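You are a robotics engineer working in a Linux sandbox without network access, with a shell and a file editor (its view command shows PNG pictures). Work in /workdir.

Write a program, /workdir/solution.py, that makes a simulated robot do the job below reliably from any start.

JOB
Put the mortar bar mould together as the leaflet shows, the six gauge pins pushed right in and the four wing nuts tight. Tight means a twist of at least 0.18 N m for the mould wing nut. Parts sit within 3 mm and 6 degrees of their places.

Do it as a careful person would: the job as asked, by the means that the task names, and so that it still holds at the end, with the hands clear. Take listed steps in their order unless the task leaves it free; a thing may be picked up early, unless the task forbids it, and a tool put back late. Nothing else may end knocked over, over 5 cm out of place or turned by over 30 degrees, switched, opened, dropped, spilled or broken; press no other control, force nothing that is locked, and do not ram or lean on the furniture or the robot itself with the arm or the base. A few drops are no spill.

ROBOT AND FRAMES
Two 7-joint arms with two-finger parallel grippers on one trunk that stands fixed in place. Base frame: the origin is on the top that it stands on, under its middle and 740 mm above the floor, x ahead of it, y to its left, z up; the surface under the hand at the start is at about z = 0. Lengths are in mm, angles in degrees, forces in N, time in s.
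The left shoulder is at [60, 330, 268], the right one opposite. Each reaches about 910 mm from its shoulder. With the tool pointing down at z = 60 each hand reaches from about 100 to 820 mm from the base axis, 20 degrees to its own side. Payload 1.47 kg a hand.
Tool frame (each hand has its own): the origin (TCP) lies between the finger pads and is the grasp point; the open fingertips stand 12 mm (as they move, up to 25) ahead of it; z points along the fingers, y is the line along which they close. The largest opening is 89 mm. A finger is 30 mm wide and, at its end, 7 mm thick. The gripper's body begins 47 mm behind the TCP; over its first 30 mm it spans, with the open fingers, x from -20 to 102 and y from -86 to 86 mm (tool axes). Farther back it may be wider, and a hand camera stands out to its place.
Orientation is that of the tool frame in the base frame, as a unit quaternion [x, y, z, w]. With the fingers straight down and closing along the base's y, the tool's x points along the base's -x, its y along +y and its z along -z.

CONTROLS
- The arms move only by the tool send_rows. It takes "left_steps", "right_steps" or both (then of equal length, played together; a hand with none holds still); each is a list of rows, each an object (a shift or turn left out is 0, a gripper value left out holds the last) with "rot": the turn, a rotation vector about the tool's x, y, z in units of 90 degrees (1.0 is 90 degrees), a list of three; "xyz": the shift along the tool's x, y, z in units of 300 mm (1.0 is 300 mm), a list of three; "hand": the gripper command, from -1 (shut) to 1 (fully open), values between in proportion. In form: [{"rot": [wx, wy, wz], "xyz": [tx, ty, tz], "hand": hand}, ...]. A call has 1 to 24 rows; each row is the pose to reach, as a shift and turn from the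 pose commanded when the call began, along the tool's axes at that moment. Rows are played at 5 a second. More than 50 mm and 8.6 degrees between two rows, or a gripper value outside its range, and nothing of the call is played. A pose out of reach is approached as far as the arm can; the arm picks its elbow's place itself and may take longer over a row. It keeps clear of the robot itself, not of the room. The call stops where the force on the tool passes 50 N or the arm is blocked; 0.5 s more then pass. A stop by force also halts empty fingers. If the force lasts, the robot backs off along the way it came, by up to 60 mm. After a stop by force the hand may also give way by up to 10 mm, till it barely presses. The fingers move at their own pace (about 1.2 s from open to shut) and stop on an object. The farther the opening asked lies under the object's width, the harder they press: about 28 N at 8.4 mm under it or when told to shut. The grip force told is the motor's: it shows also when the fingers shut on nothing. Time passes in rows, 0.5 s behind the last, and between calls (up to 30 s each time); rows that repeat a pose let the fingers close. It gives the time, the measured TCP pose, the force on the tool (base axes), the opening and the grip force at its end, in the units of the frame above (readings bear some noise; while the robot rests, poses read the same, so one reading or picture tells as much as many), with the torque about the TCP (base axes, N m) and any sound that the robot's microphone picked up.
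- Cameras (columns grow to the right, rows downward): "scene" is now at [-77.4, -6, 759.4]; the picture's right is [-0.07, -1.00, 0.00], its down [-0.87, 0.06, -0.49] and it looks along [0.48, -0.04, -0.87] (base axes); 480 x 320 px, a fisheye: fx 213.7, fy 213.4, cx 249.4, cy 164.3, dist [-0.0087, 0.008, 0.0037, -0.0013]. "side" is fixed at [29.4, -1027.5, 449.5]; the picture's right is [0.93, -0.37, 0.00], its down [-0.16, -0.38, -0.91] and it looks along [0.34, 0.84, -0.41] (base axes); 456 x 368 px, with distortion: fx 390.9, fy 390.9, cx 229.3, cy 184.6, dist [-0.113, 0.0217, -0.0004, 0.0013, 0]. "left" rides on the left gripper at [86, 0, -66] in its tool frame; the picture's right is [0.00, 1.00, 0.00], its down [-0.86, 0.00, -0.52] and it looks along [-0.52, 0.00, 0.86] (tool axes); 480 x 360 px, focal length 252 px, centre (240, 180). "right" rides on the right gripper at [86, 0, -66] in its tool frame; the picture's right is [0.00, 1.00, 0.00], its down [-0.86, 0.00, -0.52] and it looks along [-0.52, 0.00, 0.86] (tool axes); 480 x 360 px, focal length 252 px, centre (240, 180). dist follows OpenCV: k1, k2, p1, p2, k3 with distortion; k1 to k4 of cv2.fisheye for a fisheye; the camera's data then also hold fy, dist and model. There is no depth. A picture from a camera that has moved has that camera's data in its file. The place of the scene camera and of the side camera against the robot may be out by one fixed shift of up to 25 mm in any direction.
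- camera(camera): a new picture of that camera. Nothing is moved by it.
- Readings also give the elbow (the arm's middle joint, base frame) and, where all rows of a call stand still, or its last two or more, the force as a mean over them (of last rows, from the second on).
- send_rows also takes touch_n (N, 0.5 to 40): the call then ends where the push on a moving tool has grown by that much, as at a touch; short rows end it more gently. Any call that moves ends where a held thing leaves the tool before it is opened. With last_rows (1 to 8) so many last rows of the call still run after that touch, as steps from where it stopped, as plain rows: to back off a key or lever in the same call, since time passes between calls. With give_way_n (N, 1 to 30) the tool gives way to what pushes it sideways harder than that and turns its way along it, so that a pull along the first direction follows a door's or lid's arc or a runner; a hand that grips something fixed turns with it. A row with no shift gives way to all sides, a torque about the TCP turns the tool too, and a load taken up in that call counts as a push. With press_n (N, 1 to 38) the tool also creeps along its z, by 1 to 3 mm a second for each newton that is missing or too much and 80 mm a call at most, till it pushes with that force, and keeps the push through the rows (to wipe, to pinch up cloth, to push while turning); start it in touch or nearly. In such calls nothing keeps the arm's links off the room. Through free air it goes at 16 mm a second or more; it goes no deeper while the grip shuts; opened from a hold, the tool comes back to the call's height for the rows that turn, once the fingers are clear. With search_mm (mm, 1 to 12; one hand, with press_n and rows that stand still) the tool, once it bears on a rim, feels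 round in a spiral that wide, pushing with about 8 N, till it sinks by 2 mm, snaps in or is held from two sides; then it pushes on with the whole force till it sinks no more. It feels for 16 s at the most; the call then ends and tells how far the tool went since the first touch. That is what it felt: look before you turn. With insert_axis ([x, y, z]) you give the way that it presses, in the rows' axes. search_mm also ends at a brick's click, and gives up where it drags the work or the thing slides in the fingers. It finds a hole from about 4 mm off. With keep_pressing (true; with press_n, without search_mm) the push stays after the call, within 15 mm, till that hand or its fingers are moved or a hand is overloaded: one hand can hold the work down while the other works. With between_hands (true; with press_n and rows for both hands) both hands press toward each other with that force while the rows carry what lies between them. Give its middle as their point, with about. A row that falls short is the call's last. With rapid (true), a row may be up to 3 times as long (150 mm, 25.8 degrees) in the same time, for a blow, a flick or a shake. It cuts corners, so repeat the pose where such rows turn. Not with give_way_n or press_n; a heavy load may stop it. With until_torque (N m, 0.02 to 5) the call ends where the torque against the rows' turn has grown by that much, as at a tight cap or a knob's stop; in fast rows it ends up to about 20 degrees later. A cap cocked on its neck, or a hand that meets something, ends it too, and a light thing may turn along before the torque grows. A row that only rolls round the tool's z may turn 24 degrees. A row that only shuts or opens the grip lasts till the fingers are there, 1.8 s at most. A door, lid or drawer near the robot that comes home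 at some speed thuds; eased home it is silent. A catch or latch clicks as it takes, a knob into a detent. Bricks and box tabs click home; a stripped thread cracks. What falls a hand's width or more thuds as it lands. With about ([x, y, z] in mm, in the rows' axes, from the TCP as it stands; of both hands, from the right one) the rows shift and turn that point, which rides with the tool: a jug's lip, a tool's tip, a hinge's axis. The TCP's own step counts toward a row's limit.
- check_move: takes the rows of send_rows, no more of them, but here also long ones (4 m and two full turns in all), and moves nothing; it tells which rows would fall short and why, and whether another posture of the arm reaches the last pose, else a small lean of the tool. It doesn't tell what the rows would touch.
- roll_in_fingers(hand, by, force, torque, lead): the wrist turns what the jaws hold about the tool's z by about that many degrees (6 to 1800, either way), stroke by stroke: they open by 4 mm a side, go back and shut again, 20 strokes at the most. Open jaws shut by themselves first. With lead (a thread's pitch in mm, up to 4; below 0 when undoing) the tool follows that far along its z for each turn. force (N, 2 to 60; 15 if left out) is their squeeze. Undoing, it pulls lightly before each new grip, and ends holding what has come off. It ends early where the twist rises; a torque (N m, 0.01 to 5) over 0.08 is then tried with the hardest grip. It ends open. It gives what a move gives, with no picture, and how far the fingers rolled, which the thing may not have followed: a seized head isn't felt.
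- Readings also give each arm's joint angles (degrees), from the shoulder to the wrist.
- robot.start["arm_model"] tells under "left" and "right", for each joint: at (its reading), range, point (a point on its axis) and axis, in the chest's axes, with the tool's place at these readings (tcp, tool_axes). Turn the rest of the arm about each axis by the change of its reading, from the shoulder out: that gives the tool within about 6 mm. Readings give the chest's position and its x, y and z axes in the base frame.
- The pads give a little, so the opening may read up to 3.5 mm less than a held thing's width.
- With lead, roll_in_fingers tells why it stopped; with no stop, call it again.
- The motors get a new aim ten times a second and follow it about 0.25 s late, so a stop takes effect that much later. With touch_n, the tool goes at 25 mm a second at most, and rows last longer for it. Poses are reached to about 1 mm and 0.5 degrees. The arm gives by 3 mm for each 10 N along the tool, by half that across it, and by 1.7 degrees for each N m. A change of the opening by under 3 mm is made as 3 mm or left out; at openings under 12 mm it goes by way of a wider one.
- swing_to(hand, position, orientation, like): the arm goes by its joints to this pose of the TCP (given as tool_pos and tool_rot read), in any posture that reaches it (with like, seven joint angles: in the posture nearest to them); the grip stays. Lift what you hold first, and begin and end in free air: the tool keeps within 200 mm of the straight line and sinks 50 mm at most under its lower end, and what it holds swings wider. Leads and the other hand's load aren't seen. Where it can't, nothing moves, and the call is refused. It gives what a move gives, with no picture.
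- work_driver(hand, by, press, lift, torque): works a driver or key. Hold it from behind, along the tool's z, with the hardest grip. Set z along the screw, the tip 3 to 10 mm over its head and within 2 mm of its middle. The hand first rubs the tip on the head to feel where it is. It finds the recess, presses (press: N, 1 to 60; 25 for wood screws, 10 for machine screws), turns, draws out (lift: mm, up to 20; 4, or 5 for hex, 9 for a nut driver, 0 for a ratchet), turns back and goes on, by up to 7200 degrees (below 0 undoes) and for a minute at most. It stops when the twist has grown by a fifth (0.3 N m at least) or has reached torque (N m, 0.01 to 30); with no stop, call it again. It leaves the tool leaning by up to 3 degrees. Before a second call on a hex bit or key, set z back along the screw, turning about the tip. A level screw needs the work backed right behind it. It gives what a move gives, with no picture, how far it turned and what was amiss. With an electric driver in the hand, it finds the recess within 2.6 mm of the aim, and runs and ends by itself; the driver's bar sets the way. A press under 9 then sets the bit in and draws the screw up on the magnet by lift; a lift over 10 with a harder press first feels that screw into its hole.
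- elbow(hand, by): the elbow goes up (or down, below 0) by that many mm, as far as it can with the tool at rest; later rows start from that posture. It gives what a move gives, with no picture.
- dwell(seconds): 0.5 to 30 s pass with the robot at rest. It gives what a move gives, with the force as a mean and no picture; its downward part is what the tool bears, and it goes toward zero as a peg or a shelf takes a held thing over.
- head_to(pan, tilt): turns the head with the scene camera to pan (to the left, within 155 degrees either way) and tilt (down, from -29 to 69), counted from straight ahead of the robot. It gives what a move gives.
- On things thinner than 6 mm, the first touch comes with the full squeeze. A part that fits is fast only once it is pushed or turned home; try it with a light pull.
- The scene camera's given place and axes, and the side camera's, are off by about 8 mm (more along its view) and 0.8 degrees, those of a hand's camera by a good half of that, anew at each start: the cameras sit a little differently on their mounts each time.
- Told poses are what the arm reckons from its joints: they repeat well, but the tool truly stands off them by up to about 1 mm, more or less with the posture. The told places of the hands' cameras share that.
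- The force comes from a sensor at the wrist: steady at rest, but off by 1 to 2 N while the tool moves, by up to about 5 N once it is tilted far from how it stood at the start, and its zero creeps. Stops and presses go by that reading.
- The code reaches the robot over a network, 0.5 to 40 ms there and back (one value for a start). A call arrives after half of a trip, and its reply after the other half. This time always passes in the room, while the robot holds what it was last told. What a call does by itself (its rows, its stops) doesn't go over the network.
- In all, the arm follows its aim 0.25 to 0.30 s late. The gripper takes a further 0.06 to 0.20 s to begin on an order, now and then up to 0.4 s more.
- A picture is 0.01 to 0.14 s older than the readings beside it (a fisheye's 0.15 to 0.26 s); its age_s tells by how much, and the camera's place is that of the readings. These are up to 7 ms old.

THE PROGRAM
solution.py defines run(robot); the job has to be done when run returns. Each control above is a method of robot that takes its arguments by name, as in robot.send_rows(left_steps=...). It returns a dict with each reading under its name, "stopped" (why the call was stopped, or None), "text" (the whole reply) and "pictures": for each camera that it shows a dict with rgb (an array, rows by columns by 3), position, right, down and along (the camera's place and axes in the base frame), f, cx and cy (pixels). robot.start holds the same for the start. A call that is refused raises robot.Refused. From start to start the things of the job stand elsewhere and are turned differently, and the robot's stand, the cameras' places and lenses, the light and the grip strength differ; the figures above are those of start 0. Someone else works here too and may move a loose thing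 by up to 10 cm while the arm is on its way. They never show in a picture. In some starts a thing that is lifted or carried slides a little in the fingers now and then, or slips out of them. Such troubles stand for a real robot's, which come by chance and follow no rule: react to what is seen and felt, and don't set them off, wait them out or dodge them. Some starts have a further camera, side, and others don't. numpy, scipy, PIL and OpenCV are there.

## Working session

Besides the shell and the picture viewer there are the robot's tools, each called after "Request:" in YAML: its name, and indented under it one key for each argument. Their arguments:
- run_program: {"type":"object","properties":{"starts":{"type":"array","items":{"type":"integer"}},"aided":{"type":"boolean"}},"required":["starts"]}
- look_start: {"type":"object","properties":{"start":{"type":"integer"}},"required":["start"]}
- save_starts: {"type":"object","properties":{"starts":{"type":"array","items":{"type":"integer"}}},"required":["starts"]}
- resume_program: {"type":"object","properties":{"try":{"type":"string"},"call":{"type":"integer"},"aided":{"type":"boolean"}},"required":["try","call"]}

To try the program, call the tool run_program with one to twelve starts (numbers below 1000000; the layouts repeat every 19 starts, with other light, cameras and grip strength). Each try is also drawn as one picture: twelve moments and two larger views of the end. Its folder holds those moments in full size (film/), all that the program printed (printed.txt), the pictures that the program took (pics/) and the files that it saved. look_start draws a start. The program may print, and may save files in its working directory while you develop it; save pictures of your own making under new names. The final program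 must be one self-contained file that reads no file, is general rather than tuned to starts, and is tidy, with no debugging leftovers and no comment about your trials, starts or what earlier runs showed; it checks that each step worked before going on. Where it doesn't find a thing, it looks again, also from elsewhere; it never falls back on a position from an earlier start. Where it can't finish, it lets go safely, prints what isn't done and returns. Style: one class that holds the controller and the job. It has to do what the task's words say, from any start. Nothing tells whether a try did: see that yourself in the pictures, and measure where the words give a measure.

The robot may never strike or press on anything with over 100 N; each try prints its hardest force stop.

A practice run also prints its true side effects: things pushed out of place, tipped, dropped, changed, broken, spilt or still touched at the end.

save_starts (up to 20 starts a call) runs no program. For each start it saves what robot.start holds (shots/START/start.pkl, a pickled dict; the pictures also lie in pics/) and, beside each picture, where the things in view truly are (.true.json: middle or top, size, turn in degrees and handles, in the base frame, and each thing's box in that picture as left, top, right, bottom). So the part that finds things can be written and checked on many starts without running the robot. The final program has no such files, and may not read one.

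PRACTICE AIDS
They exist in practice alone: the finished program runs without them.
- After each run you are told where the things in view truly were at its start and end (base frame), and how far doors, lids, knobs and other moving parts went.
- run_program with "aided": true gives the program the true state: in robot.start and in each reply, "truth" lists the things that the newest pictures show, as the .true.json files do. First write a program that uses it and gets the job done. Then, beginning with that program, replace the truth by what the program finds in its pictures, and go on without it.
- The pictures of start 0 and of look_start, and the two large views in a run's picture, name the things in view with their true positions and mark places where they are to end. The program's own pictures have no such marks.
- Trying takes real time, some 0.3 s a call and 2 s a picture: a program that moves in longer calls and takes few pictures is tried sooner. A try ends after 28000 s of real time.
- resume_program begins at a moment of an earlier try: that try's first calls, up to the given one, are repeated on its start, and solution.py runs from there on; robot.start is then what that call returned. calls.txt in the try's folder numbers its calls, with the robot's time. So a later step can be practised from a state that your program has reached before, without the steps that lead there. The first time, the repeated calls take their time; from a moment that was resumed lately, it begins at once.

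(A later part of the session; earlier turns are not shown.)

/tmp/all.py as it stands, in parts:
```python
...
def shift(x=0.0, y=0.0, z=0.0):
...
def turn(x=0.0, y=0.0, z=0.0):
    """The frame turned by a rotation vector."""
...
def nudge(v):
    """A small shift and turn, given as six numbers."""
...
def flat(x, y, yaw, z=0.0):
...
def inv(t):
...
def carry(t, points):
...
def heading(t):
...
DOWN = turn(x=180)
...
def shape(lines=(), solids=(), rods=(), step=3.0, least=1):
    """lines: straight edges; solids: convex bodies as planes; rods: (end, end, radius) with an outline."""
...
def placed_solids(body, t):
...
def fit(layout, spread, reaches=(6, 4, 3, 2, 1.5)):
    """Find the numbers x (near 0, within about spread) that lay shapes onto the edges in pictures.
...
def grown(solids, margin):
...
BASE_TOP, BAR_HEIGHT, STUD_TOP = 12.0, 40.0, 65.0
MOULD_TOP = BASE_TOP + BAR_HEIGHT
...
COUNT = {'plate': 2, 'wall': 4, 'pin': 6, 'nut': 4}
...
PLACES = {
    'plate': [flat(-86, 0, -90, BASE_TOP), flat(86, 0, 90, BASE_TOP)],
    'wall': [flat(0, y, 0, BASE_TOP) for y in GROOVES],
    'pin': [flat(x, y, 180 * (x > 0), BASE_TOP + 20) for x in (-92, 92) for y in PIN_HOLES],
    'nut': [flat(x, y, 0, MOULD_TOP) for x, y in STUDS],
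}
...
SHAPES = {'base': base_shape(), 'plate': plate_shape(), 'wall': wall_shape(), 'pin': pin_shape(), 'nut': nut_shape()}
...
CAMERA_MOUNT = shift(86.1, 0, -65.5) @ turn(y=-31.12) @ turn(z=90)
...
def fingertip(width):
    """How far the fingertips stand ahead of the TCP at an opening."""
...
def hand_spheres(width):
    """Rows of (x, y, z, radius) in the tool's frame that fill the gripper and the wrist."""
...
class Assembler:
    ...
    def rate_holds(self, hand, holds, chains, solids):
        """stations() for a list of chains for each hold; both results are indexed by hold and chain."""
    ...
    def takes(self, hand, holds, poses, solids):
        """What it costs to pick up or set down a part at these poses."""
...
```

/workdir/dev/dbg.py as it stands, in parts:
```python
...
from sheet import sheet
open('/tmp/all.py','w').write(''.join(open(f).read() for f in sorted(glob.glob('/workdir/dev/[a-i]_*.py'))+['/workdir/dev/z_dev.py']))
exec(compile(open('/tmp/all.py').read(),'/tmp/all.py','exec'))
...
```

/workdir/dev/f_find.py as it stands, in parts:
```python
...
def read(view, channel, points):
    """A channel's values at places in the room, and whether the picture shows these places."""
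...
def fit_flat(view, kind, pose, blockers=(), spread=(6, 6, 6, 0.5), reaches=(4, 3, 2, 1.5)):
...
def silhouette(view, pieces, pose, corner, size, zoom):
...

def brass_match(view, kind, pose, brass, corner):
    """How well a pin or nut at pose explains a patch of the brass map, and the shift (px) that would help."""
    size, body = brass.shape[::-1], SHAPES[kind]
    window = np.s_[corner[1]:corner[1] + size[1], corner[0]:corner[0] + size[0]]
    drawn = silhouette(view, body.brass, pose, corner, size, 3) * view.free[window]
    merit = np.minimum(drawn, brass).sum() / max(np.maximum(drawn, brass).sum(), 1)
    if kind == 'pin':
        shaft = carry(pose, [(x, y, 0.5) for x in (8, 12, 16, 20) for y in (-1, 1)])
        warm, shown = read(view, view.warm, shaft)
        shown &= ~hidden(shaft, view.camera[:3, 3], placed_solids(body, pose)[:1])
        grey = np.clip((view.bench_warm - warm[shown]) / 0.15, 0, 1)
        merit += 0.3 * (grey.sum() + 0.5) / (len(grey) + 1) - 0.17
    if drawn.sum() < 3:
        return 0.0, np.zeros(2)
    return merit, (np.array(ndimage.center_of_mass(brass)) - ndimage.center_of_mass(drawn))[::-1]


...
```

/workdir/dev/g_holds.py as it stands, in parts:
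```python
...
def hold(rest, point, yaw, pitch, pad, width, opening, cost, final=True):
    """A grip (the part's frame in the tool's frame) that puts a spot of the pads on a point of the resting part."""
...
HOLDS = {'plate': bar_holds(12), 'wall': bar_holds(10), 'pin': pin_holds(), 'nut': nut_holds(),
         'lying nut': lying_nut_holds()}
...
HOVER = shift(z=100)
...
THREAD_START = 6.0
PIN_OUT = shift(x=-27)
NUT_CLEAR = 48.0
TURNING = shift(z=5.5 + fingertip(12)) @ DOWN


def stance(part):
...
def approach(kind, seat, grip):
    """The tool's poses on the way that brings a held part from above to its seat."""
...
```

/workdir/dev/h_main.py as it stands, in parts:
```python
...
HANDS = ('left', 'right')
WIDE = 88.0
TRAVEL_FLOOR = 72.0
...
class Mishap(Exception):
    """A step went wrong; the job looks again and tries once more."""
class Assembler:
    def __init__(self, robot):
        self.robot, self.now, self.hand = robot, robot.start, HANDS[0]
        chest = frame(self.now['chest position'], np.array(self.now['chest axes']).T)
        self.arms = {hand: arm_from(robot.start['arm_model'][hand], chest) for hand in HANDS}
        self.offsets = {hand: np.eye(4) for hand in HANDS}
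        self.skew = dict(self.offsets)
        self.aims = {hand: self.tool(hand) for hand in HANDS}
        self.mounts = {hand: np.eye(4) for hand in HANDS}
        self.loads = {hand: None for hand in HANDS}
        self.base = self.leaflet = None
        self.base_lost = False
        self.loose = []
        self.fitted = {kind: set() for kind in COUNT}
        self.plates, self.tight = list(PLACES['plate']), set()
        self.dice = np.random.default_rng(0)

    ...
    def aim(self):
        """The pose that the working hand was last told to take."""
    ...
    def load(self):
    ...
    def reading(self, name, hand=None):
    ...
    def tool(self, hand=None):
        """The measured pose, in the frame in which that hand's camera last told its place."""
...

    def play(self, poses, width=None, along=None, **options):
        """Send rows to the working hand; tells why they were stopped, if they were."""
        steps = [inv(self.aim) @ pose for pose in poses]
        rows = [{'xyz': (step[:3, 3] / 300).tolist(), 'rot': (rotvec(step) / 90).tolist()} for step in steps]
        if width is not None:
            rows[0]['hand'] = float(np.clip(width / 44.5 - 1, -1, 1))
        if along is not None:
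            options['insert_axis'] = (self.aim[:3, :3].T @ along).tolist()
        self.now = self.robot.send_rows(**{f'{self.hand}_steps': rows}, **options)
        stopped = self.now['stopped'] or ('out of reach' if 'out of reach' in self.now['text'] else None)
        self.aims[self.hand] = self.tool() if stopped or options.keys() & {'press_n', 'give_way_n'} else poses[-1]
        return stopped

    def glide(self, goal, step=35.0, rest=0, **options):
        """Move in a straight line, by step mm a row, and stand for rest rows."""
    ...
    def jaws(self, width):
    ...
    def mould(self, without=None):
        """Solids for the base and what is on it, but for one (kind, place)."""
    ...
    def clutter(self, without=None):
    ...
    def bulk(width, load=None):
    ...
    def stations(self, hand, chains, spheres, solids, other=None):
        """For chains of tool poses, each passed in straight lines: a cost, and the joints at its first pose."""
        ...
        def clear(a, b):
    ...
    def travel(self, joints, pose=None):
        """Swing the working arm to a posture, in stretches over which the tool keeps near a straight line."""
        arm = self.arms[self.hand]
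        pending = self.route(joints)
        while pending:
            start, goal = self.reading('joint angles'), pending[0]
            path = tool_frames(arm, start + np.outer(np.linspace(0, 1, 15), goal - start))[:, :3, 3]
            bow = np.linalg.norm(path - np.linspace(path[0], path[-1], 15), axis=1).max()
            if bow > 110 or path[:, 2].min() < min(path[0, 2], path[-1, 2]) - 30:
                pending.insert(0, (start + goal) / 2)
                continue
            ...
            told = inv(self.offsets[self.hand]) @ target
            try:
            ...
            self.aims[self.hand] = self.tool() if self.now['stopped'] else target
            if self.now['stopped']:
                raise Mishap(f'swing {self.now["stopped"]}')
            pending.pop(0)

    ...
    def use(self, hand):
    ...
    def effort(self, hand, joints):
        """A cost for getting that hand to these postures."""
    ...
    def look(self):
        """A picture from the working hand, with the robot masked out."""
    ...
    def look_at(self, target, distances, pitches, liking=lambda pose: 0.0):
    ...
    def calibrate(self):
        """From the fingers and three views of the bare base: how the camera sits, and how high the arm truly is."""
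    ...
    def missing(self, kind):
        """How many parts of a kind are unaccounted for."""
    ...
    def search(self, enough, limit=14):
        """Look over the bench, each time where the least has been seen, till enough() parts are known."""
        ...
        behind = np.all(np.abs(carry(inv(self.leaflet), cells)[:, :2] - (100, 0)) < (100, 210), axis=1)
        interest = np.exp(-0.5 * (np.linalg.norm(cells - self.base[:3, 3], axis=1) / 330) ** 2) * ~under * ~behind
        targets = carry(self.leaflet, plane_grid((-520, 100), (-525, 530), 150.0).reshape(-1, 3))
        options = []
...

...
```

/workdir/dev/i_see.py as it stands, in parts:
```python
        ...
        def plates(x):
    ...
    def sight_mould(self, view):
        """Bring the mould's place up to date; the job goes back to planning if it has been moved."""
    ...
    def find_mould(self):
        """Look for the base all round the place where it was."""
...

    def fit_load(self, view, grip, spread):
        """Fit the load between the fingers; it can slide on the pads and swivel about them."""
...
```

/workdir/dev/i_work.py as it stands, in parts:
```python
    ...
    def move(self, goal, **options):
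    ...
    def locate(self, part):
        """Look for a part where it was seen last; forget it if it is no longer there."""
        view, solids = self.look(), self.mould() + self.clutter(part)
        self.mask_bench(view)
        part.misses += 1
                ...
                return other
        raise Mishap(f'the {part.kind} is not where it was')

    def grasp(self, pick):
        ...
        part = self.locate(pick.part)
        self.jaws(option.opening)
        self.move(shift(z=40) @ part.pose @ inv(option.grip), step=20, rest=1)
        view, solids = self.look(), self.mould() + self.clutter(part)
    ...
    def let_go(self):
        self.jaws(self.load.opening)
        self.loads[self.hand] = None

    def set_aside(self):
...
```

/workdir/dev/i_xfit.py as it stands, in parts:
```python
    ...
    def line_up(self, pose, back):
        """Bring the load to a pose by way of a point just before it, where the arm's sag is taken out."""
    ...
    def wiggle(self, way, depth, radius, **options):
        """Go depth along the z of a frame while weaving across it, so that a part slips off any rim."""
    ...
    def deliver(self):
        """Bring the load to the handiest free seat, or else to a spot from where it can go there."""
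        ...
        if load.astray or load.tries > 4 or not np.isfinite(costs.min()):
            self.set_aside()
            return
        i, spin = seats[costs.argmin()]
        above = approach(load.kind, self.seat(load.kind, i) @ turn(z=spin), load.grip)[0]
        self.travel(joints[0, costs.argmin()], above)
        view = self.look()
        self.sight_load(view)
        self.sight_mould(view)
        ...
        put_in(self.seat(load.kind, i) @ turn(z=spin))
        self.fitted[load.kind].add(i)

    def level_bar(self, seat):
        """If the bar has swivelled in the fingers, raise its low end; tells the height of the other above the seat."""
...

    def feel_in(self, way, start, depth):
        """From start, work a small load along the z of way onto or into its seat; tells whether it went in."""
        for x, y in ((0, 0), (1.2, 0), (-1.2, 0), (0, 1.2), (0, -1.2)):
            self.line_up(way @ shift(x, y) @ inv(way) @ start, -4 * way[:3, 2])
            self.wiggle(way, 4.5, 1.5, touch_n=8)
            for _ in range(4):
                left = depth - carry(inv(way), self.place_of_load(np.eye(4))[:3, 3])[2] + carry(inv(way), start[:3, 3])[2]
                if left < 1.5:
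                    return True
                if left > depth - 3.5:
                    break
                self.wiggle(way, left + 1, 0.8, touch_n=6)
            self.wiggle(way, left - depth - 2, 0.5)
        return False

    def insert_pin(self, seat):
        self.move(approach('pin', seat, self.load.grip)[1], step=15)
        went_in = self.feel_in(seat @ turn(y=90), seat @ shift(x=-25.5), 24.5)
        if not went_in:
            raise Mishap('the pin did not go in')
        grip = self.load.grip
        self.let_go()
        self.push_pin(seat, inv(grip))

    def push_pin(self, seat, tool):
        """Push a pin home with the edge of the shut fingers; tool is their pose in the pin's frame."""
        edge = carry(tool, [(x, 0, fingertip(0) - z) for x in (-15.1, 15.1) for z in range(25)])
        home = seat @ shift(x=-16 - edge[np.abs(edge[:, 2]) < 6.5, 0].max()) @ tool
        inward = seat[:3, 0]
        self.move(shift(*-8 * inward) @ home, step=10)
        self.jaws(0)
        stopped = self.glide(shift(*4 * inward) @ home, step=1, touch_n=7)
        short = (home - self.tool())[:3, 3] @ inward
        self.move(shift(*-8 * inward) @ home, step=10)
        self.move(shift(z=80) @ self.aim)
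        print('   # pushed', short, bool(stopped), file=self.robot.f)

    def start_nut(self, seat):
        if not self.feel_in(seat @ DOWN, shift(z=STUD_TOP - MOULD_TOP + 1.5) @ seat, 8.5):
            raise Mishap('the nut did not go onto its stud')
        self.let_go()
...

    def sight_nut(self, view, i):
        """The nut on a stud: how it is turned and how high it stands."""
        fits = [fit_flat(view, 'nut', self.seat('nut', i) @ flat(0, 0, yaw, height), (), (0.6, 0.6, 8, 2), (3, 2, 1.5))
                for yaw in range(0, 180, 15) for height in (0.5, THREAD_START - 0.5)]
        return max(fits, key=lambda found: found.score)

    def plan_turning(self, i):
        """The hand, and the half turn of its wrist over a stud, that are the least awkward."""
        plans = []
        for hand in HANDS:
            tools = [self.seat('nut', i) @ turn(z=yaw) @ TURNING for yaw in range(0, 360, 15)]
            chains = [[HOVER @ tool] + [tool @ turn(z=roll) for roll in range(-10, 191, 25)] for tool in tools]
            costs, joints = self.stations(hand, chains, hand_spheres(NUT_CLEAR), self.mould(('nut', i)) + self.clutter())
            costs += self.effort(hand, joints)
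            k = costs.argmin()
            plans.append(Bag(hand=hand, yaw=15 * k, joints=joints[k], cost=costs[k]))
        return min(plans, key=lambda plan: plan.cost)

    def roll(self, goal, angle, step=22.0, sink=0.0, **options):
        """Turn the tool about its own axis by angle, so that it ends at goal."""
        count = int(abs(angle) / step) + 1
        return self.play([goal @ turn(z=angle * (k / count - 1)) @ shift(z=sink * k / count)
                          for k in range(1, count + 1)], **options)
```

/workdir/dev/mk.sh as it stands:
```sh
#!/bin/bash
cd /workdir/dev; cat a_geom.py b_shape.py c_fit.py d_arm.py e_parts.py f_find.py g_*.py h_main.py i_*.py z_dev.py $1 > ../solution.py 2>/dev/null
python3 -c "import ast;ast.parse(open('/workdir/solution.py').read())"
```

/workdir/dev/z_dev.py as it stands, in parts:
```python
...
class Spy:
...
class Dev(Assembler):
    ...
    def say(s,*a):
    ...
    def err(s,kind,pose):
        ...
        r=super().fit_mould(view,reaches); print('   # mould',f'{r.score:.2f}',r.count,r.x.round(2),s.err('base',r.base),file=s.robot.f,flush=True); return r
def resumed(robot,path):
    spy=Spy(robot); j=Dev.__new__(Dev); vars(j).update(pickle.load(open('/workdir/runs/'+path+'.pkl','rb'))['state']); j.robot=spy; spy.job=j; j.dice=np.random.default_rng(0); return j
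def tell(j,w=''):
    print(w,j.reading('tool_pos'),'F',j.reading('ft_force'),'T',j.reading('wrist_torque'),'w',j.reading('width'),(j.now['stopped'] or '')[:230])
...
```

Request:
resume_program:
  try: "025_start0"
  call: 278
  aided: true

```text
start 0: the program ran to its end; ended at 515 s after 53 calls; force stops 0; side effects: bar nut2 is still touched; picture: runs/026_start0/film.png
truly, at the start (base frame, mm): mould base middle [313.0, -81.0, 33.0], turned 82.0 degrees; end plate middle [260.0, 227.0, 20.0], turned -12.0 degrees; gauge pin middle [326.0, 273.0, 7.0], turned -171.0 degrees; gauge pin middle [471.0, 72.0, 7.0], turned -44.0 degrees; gauge pin middle [408.0, 101.0, 7.0], turned -147.0 degrees; mould wall middle [123.0, 64.0, 20.0], turned 114.0 degrees; mould wall middle [579.0, 220.0, 20.0], turned 80.0 degrees; end plate middle [135.0, -508.0, 20.0], turned 166.0 degrees; gauge pin middle [295.0, -392.0, 7.0], turned 110.0 degrees; gauge pin middle [484.0, -285.0, 7.0], turned -114.0 degrees; gauge pin middle [476.0, -349.0, 7.0], turned 177.0 degrees; mould wall middle [325.0, -512.0, 20.0], turned 71.0 degrees; mould wall middle [258.0, -277.0, 20.0], turned -16.0 degrees; mould wing nut middle [478.0, -64.0, 6.0], turned -139.0 degrees; mould wing nut middle [421.0, 162.0, 11.0], turned -93.0 degrees; mould wing nut middle [489.0, -218.0, 6.0], turned 91.0 degrees
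truly, at the end (base frame, mm): mould base middle [313.0, -82.0, 33.0], turned 82.0 degrees; end plate middle [325.0, 3.0, 32.0], turned -98.0 degrees; gauge pin middle [326.0, 273.0, 7.0], turned -171.0 degrees; gauge pin middle [374.0, -1.0, 32.0], turned -98.0 degrees; gauge pin middle [408.0, 101.0, 7.0], turned -147.0 degrees; mould wall middle [123.0, 64.0, 20.0], turned 114.0 degrees; mould wall middle [579.0, 220.0, 20.0], turned 80.0 degrees; end plate middle [301.0, -167.0, 32.0], turned 82.0 degrees; gauge pin middle [295.0, -392.0, 7.0], turned 110.0 degrees; gauge pin middle [484.0, -285.0, 7.0], turned -114.0 degrees; gauge pin middle [325.0, 6.0, 32.0], turned -98.0 degrees; mould wall middle [325.0, -512.0, 20.0], turned 71.0 degrees; mould wall middle [258.0, -277.0, 20.0], turned -16.0 degrees; mould wing nut middle [478.0, -64.0, 6.0], turned -139.0 degrees; mould wing nut middle [421.0, 162.0, 11.0], turned -93.0 degrees; mould wing nut middle [415.0, -9.0, 62.0], turned 133.0 degrees
99 -0.01 12.0 -137.0 []
103 0.01 12.0 -141.0 []
107 0.09 12.0 -144.0 []
111 0.1 12.0 -148.0 []
115 0.16 12.0 -152.0 []
119 0.16 12.0 -156.0 []
122 0.26 12.0 -159.0 []
127 0.23 12.5 -163.0 []
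131 0.23 12.5 -167.0 []
134 0.33 12.5 -171.0 []
138 0.33 12.5 -175.0 []
142 0.38 12.5 -179.0 []
146 0.45 12.5 178.0 []
150 0.48 12.5 174.0 []
154 0.46 12.7 170.0 []
158 0.47 12.7 166.0 []
162 0.57 12.7 162.0 []
166 0.6 12.7 159.0 []
170 0.66 12.7 155.0 []
174 0.65 12.7 151.0 []
178 0.68 13.2 147.0 []
181 0.83 13.6 144.0 []
185 0.85 14.4 142.0 []
190 0.86 15.3 139.0 []
194 0.87 15.5 136.0 []
197 0.89 16.4 133.0 []
```

```bash
cd /workdir/dev; python3 - <<'E'
s=open('i_xfit.py').read()
s=s[:s.index("    def feel_in")]
s+='''    def feel_in(self, way, start, depth):
        """From start, work a small load by depth along the z of way into its seat; tells whether it went in."""
        for x, y in ((0, 0), (1.2, 0), (-1.2, 0), (0, 1.2), (0, -1.2)):
            self.line_up(way @ shift(x, y) @ inv(way) @ start, -4 * way[:3, 2])
            self.wiggle(way, 4.5, 1.5, touch_n=8)
            for attempt in range(5):
                gone = (self.tool() @ self.load.grip - start)[:3, 3] @ way[:3, 2]
                if gone > depth - 1.5:
                    return True
                if attempt == 4 or (attempt and gone < 4.5):
                    break
                self.wiggle(way, depth + 1 - gone, 0.8, touch_n=6)
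            self.wiggle(way, -gone - 2, 0.5)
        return False

    def insert_pin(self, seat):
        self.move(approach('pin', seat, self.load.grip)[1], step=15)
        if not self.feel_in(seat @ turn(y=90), seat @ shift(x=-25.5), 24.5):
            self.load.astray = True
            raise Mishap('the pin did not go in')
        grip = self.load.grip
        self.let_go()
        self.push_pin(seat, grip)

    def push_pin(self, seat, grip):
        """Push a pin home with the edge of the shut fingers, turned as they would be to hold it at grip."""
        edge = carry(inv(grip), [(x, 0, fingertip(0) - z) for x in (-15.1, 15.1) for z in range(25)])
        home = seat @ shift(x=-16 - edge[np.abs(edge[:, 2]) < 6.5, 0].max()) @ inv(grip)
        self.move(shift(*-10 * seat[:3, 0]) @ home, step=10)
        self.jaws(0)
        self.glide(shift(*4 * seat[:3, 0]) @ home, step=1, touch_n=7)
        if (home - self.tool())[:3, 3] @ seat[:3, 0] > 2:
            self.wiggle(seat @ turn(y=90), 12, 0.8, touch_n=10)
        self.move(shift(*-10 * seat[:3, 0]) @ home, step=10)
        self.move(shift(z=80) @ self.aim)

    def start_nut(self, seat):
        if not self.feel_in(seat @ DOWN, shift(z=STUD_TOP - MOULD_TOP + 1.5) @ seat, 8.5):
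            self.load.astray = True
            raise Mishap('the nut did not go onto its stud')
        self.let_go()
        self.move(HOVER @ self.aim, step=20)

    # ------------------------------------------------------------ tightening

    def plan_turning(self, i):
        """The hand, and the stretch of its wrist's turn over a stud, that are the least awkward."""
        plans, solids = [], self.mould(('nut', i)) + self.clutter()
        tools = [self.seat('nut', i) @ turn(z=yaw) @ TURNING for yaw in range(0, 360, 15)]
        chains = [[HOVER @ tool] + [tool @ turn(z=roll) for roll in np.linspace(-20, 205, 10)] for tool in tools]
        for hand in HANDS:
            costs, joints = self.stations(hand, chains, hand_spheres(NUT_CLEAR), solids)
            costs += self.effort(hand, joints)
            k = costs.argmin()
            plans.append(Bag(hand=hand, yaw=15 * k, joints=joints[k], cost=costs[k]))
        best = min(plans, key=lambda plan: plan.cost)
        if not np.isfinite(best.cost):
            raise Mishap('no room to turn the nut')
        return best

    def roll(self, start, was, to, step=22.0, **options):
        """Turn the tool about its axis, between angles counted from start; tells the angle that it got to."""
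        count = int(abs(to - was) / step) + 1
        sink = np.linspace(0, max(to - was, 0) / 150, count + 1)
        stopped = self.play([start @ turn(z=angle) @ shift(z=depth)
                             for angle, depth in zip(np.linspace(was, to, count + 1), sink)][1:], **options)
        if stopped and 'torque' not in stopped:
            raise Mishap(f'the turn was cut short: {stopped}')
        return (heading(inv(start) @ self.tool()) + 60) % 360 - 60 if stopped else to

    def twist(self):
        return self.reading('wrist_torque')[2]

    def screw_down(self, start, angle):
        """Half turns with the hub between the pads till the nut bears, then small steps till it is tight."""
        bearing = False
        for _ in range(22):
            free = np.mean([self.twist(), self.play([self.aim]) or self.twist()])
            if abs(self.jaws(0) - 12) > 2.5:
                raise Mishap('the nut was not caught')
            if not bearing and angle < 180:
                angle = self.roll(start, angle, 180, until_torque=0.15)
                bearing = angle != 180
            for _ in range(int(min(205 - angle, 70) / 5) if bearing else 0):
                angle = self.roll(start, angle, angle + 5, step=1.3)
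                if self.twist() - free > TIGHT:
                    self.jaws(NUT_CLEAR)
                    return
            bearing = self.twist() - free > 0.12
            self.jaws(NUT_CLEAR)
            if angle > 160:
                angle = self.roll(start, angle, angle - 180)
        raise Mishap('the nut does not get tight')

    def tighten(self, i):
        plan = self.plan_turning(i)
        self.use(plan.hand)
        self.jaws(NUT_CLEAR)
        self.travel(plan.joints, HOVER @ self.seat('nut', i) @ turn(z=plan.yaw) @ TURNING)
        view = self.look()
        self.sight_mould(view)
        nut = self.sight_nut(view, i)
        start = self.seat('nut', i) @ turn(z=plan.yaw) @ TURNING
        angle = self.roll(HOVER @ start, 0, (heading(start) - heading(nut) + 15) % 180 - 15)
        self.move(shift(z=25) @ start @ turn(z=angle), step=25)
        self.move(start @ turn(z=angle), step=5, touch_n=6)
        self.screw_down(start, angle)
        self.move(shift(z=70) @ self.aim)
        view = self.look()
        if self.sight_nut(view, i)[2, 3] > MOULD_TOP + 3:
            raise Mishap('the nut binds before it is down')
        self.tight.add(i)
'''
s=s.replace("""            free = np.mean([self.twist(), self.play([self.aim]) or self.twist()])
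""","""            unloaded.append(self.twist())
""").replace("        bearing = False\n","        bearing, unloaded = False, []\n").replace("self.twist() - free","self.twist() - np.mean(unloaded)")
s=s.replace("""        view = self.look()
        if self.sight_nut(view, i)[2, 3] > MOULD_TOP + 3:""","""        if self.sight_nut(self.look(), i)[2, 3] > MOULD_TOP + 3:""")
s=s.replace("""        self.fitted[load.kind].add(i)
""","""        self.fitted[load.kind].add(i)
        return True
""").replace("""            self.set_aside()
            return
""","""            self.set_aside()
            return False
""")
open('i_xfit.py','w').write(s)

s=open('i_see.py').read()
s=s.replace("    def fit_load(self",'''    def sight_nut(self, view, i):
        """How the nut on a stud is turned and how high it stands; it is struck off if it isn't there."""
        fits = [fit_flat(view, 'nut', self.seat('nut', i) @ flat(0, 0, yaw, height), (), (0.6, 0.6, 8, 2), (3, 2, 1.5))
                for yaw in range(0, 180, 15) for height in (0.5, THREAD_START - 0.5)]
        best = max(fits, key=lambda found: found.score)
        if best.score < 0.45 or not shows_brass(view, 'nut', best.pose):
            self.strike_off('nut', i)
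        return best.pose

    def sight_pin(self, view, i):
        """How far a pin stands out from its seat; it is struck off if it isn't there."""
        seat, plate = self.seat('pin', i), self.base @ self.plates[i // 3]
        blockers = placed_solids(SHAPES['plate'], inv(view.camera) @ plate)
        fits = []
        for out, roll in itertools.product((0, 4, 8, 12), (0, 30)):
            pose = seat @ shift(x=-out) @ turn(x=roll)
            found = fit(lambda x: [(view, SHAPES['pin'], inv(view.camera) @ pose @ nudge(x), blockers, False)],
                        (3, 0.5, 0.3, 10, 2, 2), (3, 2, 1.5))
            fits.append(Bag(score=found.score - 0.004 * out, out=out - found.x[0], pose=pose @ nudge(found.x)))
        best = max(fits, key=lambda found: found.score)
        if best.score < 0.4 or not shows_brass(view, 'pin', best.pose):
            self.strike_off('pin', i)
        return best.out

    def strike_off(self, kind, i):
        self.fitted[kind].discard(i)
        self.leads.append(self.seat(kind, i)[:3, 3])
        raise Mishap(f'a {kind} is missing from the mould')

    def fit_load(self''')
open('i_see.py','w').write(s)

s=open('f_find.py').read()
s=s.replace("def brass_match(view",'''def shows_brass(view, kind, pose):
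    """Whether a pin or nut on the mould has the colour of brass for a good part."""
    drawn = silhouette(view, SHAPES[kind].brass, pose, (0, 0), view.free.shape[::-1], 1) * view.free > 0.5
    return drawn.sum() > 10 and np.mean(view.warm[drawn] > 0.5) > 0.2


def brass_match(view''')
open('f_find.py','w').write(s)

s=open('g_holds.py').read()
s=s.replace("NUT_CLEAR = 48.0\n","NUT_CLEAR = 48.0\nTIGHT = 0.33\n")
open('g_holds.py','w').write(s)

s=open('h_main.py').read()
s=s.replace("        self.loose = []\n","        self.loose, self.leads = [], []\n")
s=s.replace("""        self.aims[self.hand] = self.tool() if stopped or options.keys() & {'press_n', 'give_way_n'} else poses[-1]
        return stopped
""","""        self.aims[self.hand] = self.tool() if stopped else poses[-1]
        self.check_load()
        return stopped

    def check_load(self):
        if self.load and (self.reading('width') < 2 or 'left the tool' in (self.now['stopped'] or '')):
            kind, self.loads[self.hand] = self.load.kind, None
            self.leads.append(self.tool()[:3, 3] * (1, 1, 0))
            raise Mishap(f'the {kind} slipped out of the fingers')
""")
s=s.replace("""        if along is not None:
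            options['insert_axis'] = (self.aim[:3, :3].T @ along).tolist()
""","").replace("def play(self, poses, width=None, along=None, **options)","def play(self, poses, width=None, **options)")
s=s.replace("""            if self.now['stopped']:
                raise Mishap(f'swing {""","""            self.check_load()
            if self.now['stopped']:
                raise Mishap(f'swing {""")
s=s.replace("""        interest = np.exp(-0.5 * (np.linalg.norm(cells - self.base[:3, 3], axis=1) / 330) ** 2) * ~under * ~behind
""","""        interest = sum(np.exp(-0.5 * (np.linalg.norm((cells - spot)[:, :2], axis=1) / reach) ** 2) / reach ** 2
                       for spot, reach in [(self.base[:3, 3], 330)] + [(lead, 90) for lead in self.leads])
        interest *= ~under * ~behind
        self.leads = []
""")
open('h_main.py','w').write(s)

s=open('i_work.py').read()
s=s.replace("""        self.jaws(self.load.opening)
        self.loads[self.hand] = None
""","""        load, self.loads[self.hand] = self.load, None
        self.jaws(load.opening)
""")
s=s.replace("""        raise Mishap(f'the {part.kind} is not where it was')
""","""        self.leads.append(part.spot)
        raise Mishap(f'the {part.kind} is not where it was')
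""")
s=s.replace("""        self.jaws(option.opening)
        self.move(shift(z=40)""","""        solids = self.mould() + self.clutter(part)
        if not np.isfinite(self.takes(self.hand, [option], [part.pose], grown(solids, -2))[0][0, 0]):
            raise Mishap(f'something is in the way of the {part.kind}')
        self.jaws(option.opening)
        self.move(shift(z=40)""").replace("        view, solids = self.look(), self.mould() + self.clutter(part)\n        seen = fit_flat(view, part.kind, part.pose, solids, (3, 3, 4","        view = self.look()\n        seen = fit_flat(view, part.kind, part.pose, solids, (3, 3, 4")
open('i_work.py','w').write(s)
E
cat > i_yjob.py <<'E'

    # ------------------------------------------------------------ the job

    def recover(self):
        """After a mishap, get the hand straight up into free air."""
        for _ in range(3):
            spheres = self.bulk(self.reading('width'), self.load)
            rise = TRAVEL_FLOOR + 15 - (carry(self.tool(), spheres[:, :3])[:, 2] - spheres[:, 3]).min()
            if self.load is None and rise > 0:
                self.jaws(min(self.reading('width') + 12, WIDE))
            if rise <= 0 or not self.glide(shift(z=rise + 1) @ self.aim, step=5, touch_n=20):
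                return
            if self.load:
                self.leads.append(self.tool()[:3, 3])
                self.let_go()

    def persist(self, step, *arguments, tries=16):
        """Repeat a step till it tells that it is done, getting clear and looking again after each mishap."""
        upset = False
        for _ in range(tries):
            try:
                if upset:
                    self.recover()
                if self.base_lost:
                    self.find_mould()
                upset = False
                if step(*arguments) is not False:
                    return
            except (Mishap, ValueError, cv2.error, self.robot.Refused) as mishap:
                self.note(mishap)
                upset = True
        raise Mishap(f'{step.__name__} did not succeed')

    @staticmethod
    def note(mishap):
        print('Trying again:', mishap)

    def ready_hand(self, hand):
        self.use(hand)
        self.calibrate()

    def fit_next(self, kind):
        """One go at bringing another part of a kind to its seat."""
        if self.load is None:
            if self.leads:
                self.search(lambda: all(self.missing(other) <= 0 for other in COUNT), limit=4)
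            pick = self.plan(kind)
            if pick is None:
                self.loose = [part for part in self.loose if part.kind != kind]
                self.search(lambda: self.missing(kind) <= 0)
                return False
            if pick.slide is not None:
                self.drag(pick)
                return False
            self.pick_up(pick)
        return self.deliver()

    def press_home(self, i):
        holds = [option for option in HOLDS['pin'] if option.final]
        chains = [[approach('pin', self.seat('pin', i), option.grip)] for option in holds]
        rated = {hand: self.rate_holds(hand, holds, chains, self.mould(('pin', i)) + self.clutter()) for hand in HANDS}
        hand = min(HANDS, key=lambda hand: rated[hand][0].min())
        k = rated[hand][0].argmin()
        if not np.isfinite(rated[hand][0][k, 0]):
            raise Mishap('no room to push the pin')
        self.use(hand)
        self.jaws(0)
        self.travel(rated[hand][1][k, 0], chains[k][0][0])
        self.sight_mould(self.look())
        for pose in approach('pin', self.seat('pin', i), holds[k].grip)[1:3]:
            self.move(pose, step=10, touch_n=8)
        self.push_pin(self.seat('pin', i), holds[k].grip)

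    def inspect_pins(self, side):
        """Look at the pins of one end plate, and push in one that stands out."""
        plate = self.base @ PLACES['plate'][side]
        self.jaws(WIDE)
        try:
            view = self.look_at(carry(plate, (0, -6, 20)), (200, 250), (12, 28), lambda pose: abs(
                carry(inv(plate), (pose @ CAMERA_MOUNT)[:3, 3])[1] + 30) / 20 + 2 * abs(pose[:3, 0] @ plate[:3, 0]))
        except Mishap:
            self.use(HANDS[self.hand == 'left'])
            raise
        self.sight_mould(view)
        for i in sorted(self.fitted['pin'] & set(range(3 * side, 3 * side + 3))):
            if self.sight_pin(view, i) > 1.5:
                self.press_home(i)
                return False
        self.inspected.add(side)
        return True

    def next_step(self):
        """The first thing on the leaflet that is still to do."""
        for kind in COUNT:
            if self.load and self.load.kind != kind and len(self.fitted[kind]) < COUNT[kind]:
                return self.set_aside,
            if len(self.fitted[kind]) < COUNT[kind]:
                return self.fit_next, kind
            if kind == 'pin' and len(self.inspected) < 2:
                return self.inspect_pins, min({0, 1} - self.inspected)
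        slack = [i for i in (0, 3, 1, 2) if i not in self.tight]
        return (self.tighten, slack[0]) if slack else None

    def advance(self):
        step, *arguments = self.next_step()
        return step(*arguments)

    def withdraw(self):
        """Set down what is still held, and raise the hand."""
        for step in (self.recover, self.set_aside, self.park):
            try:
                if self.load or step != self.set_aside:
                    self.persist(step, tries=3)
            except Mishap as mishap:
                print(mishap)

    def work(self):
        try:
            self.persist(self.get_bearings, tries=4)
            for hand in HANDS[::-1]:
                self.persist(self.ready_hand, hand, tries=4)
            self.persist(self.read_leaflet, tries=4)
            self.persist(self.search, lambda: all(self.missing(kind) <= 0 for kind in COUNT), tries=4)
            for _ in range(60):
                if self.next_step() is None:
                    break
                self.persist(self.advance)
        except Mishap as mishap:
            print('Giving up:', mishap)
        self.withdraw()
        undone = [f'{COUNT[kind] - len(places)} x {kind} not fitted' for kind, places in self.fitted.items()
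                  if len(places) < COUNT[kind]]
        undone += ['pins not checked'] * (len(self.inspected) < 2)
        undone += [f'{4 - len(self.tight)} x nut not tight'] * (len(self.tight) < 4)
        print('Not done: ' + ', '.join(undone) if undone else 'The mould is assembled and its nuts are tight.')
E
python3 - <<'E'
s=open('/workdir/dev/h_main.py').read()
s=s.replace("self.plates, self.tight = list(PLACES['plate']), set()","self.plates, self.tight, self.inspected = list(PLACES['plate']), set(), set()")
open('/workdir/dev/h_main.py','w').write(s)
s=open('/workdir/dev/i_xfit.py').read()
s=s.replace("""        self.tight.add(i)
""","""        self.tight.add(i)
        if len(self.tight) == COUNT['nut']:
            self.inspected.clear()
""")
open('/workdir/dev/i_xfit.py','w').write(s)
s=open('/workdir/dev/i_see.py').read()
s=s.replace("""        self.fitted[kind].discard(i)
""","""        self.fitted[kind].discard(i)
        if kind == 'nut':
            self.tight.discard(i)
""")
open('/workdir/dev/i_see.py','w').write(s)
s=open('/workdir/dev/z_dev.py').read()
s=s.replace("def resumed(robot,path):","""    def note(s,m):
        s.say('MISHAP',repr(m)[:150],[f.name for f in traceback.extract_tb(m.__traceback__)][2:])
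        if not isinstance(m,Mishap): traceback.print_exc(file=s.robot.f)
    def advance(s):
        st=s.next_step(); r=super().advance(); print('   # STEP',st[0].__name__,st[1:],r,s.now['t'],file=s.robot.f,flush=True); return r
    def pick_up(s,p):
        print('   # PICK',p.hand,stance(p.part),p.part.spot.round(),p.hold.pitch,p.hold.opening,p.hold.final,round(p.cost,1),file=s.robot.f,flush=True); return super().pick_up(p)
    def set_aside(s):
        s.say('ASIDE',s.load.stance,s.load.astray,s.load.tries); return super().set_aside()
    def drag(s,p):
        s.say('DRAG',p.part.kind); return super().drag(p)
    def level_bar(s,seat):
        r=super().level_bar(seat); print('   # height',round(r,1),file=s.robot.f); return r
    def sight_nut(s,v,i):
        r=super().sight_nut(v,i); print('   # nut',i,r[2,3].round(1),s.err('nut',r),file=s.robot.f); return r
    def sight_pin(s,v,i):
        r=super().sight_pin(v,i); print('   # pin',i,round(r,1),s.err('pin',s.seat('pin',i)),file=s.robot.f); return r
def resumed(robot,path):""")
s=s.replace("j.dice=np.random.default_rng(0); return j\ndef tell","j.dice=np.random.default_rng(0); j.now=robot.start; j.skew=dict(j.offsets); j.aims={h:j.tool(h) for h in HANDS}; return j\ndef tell")
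open('/workdir/dev/z_dev.py','w').write(s)
E
cat > rf.py <<'E'
def run(robot):
    spy=Spy(robot); j=Dev(spy); spy.job=j; j.work(); j.say('end')
E
./mk.sh rf.py
```

```text
(no output)
```

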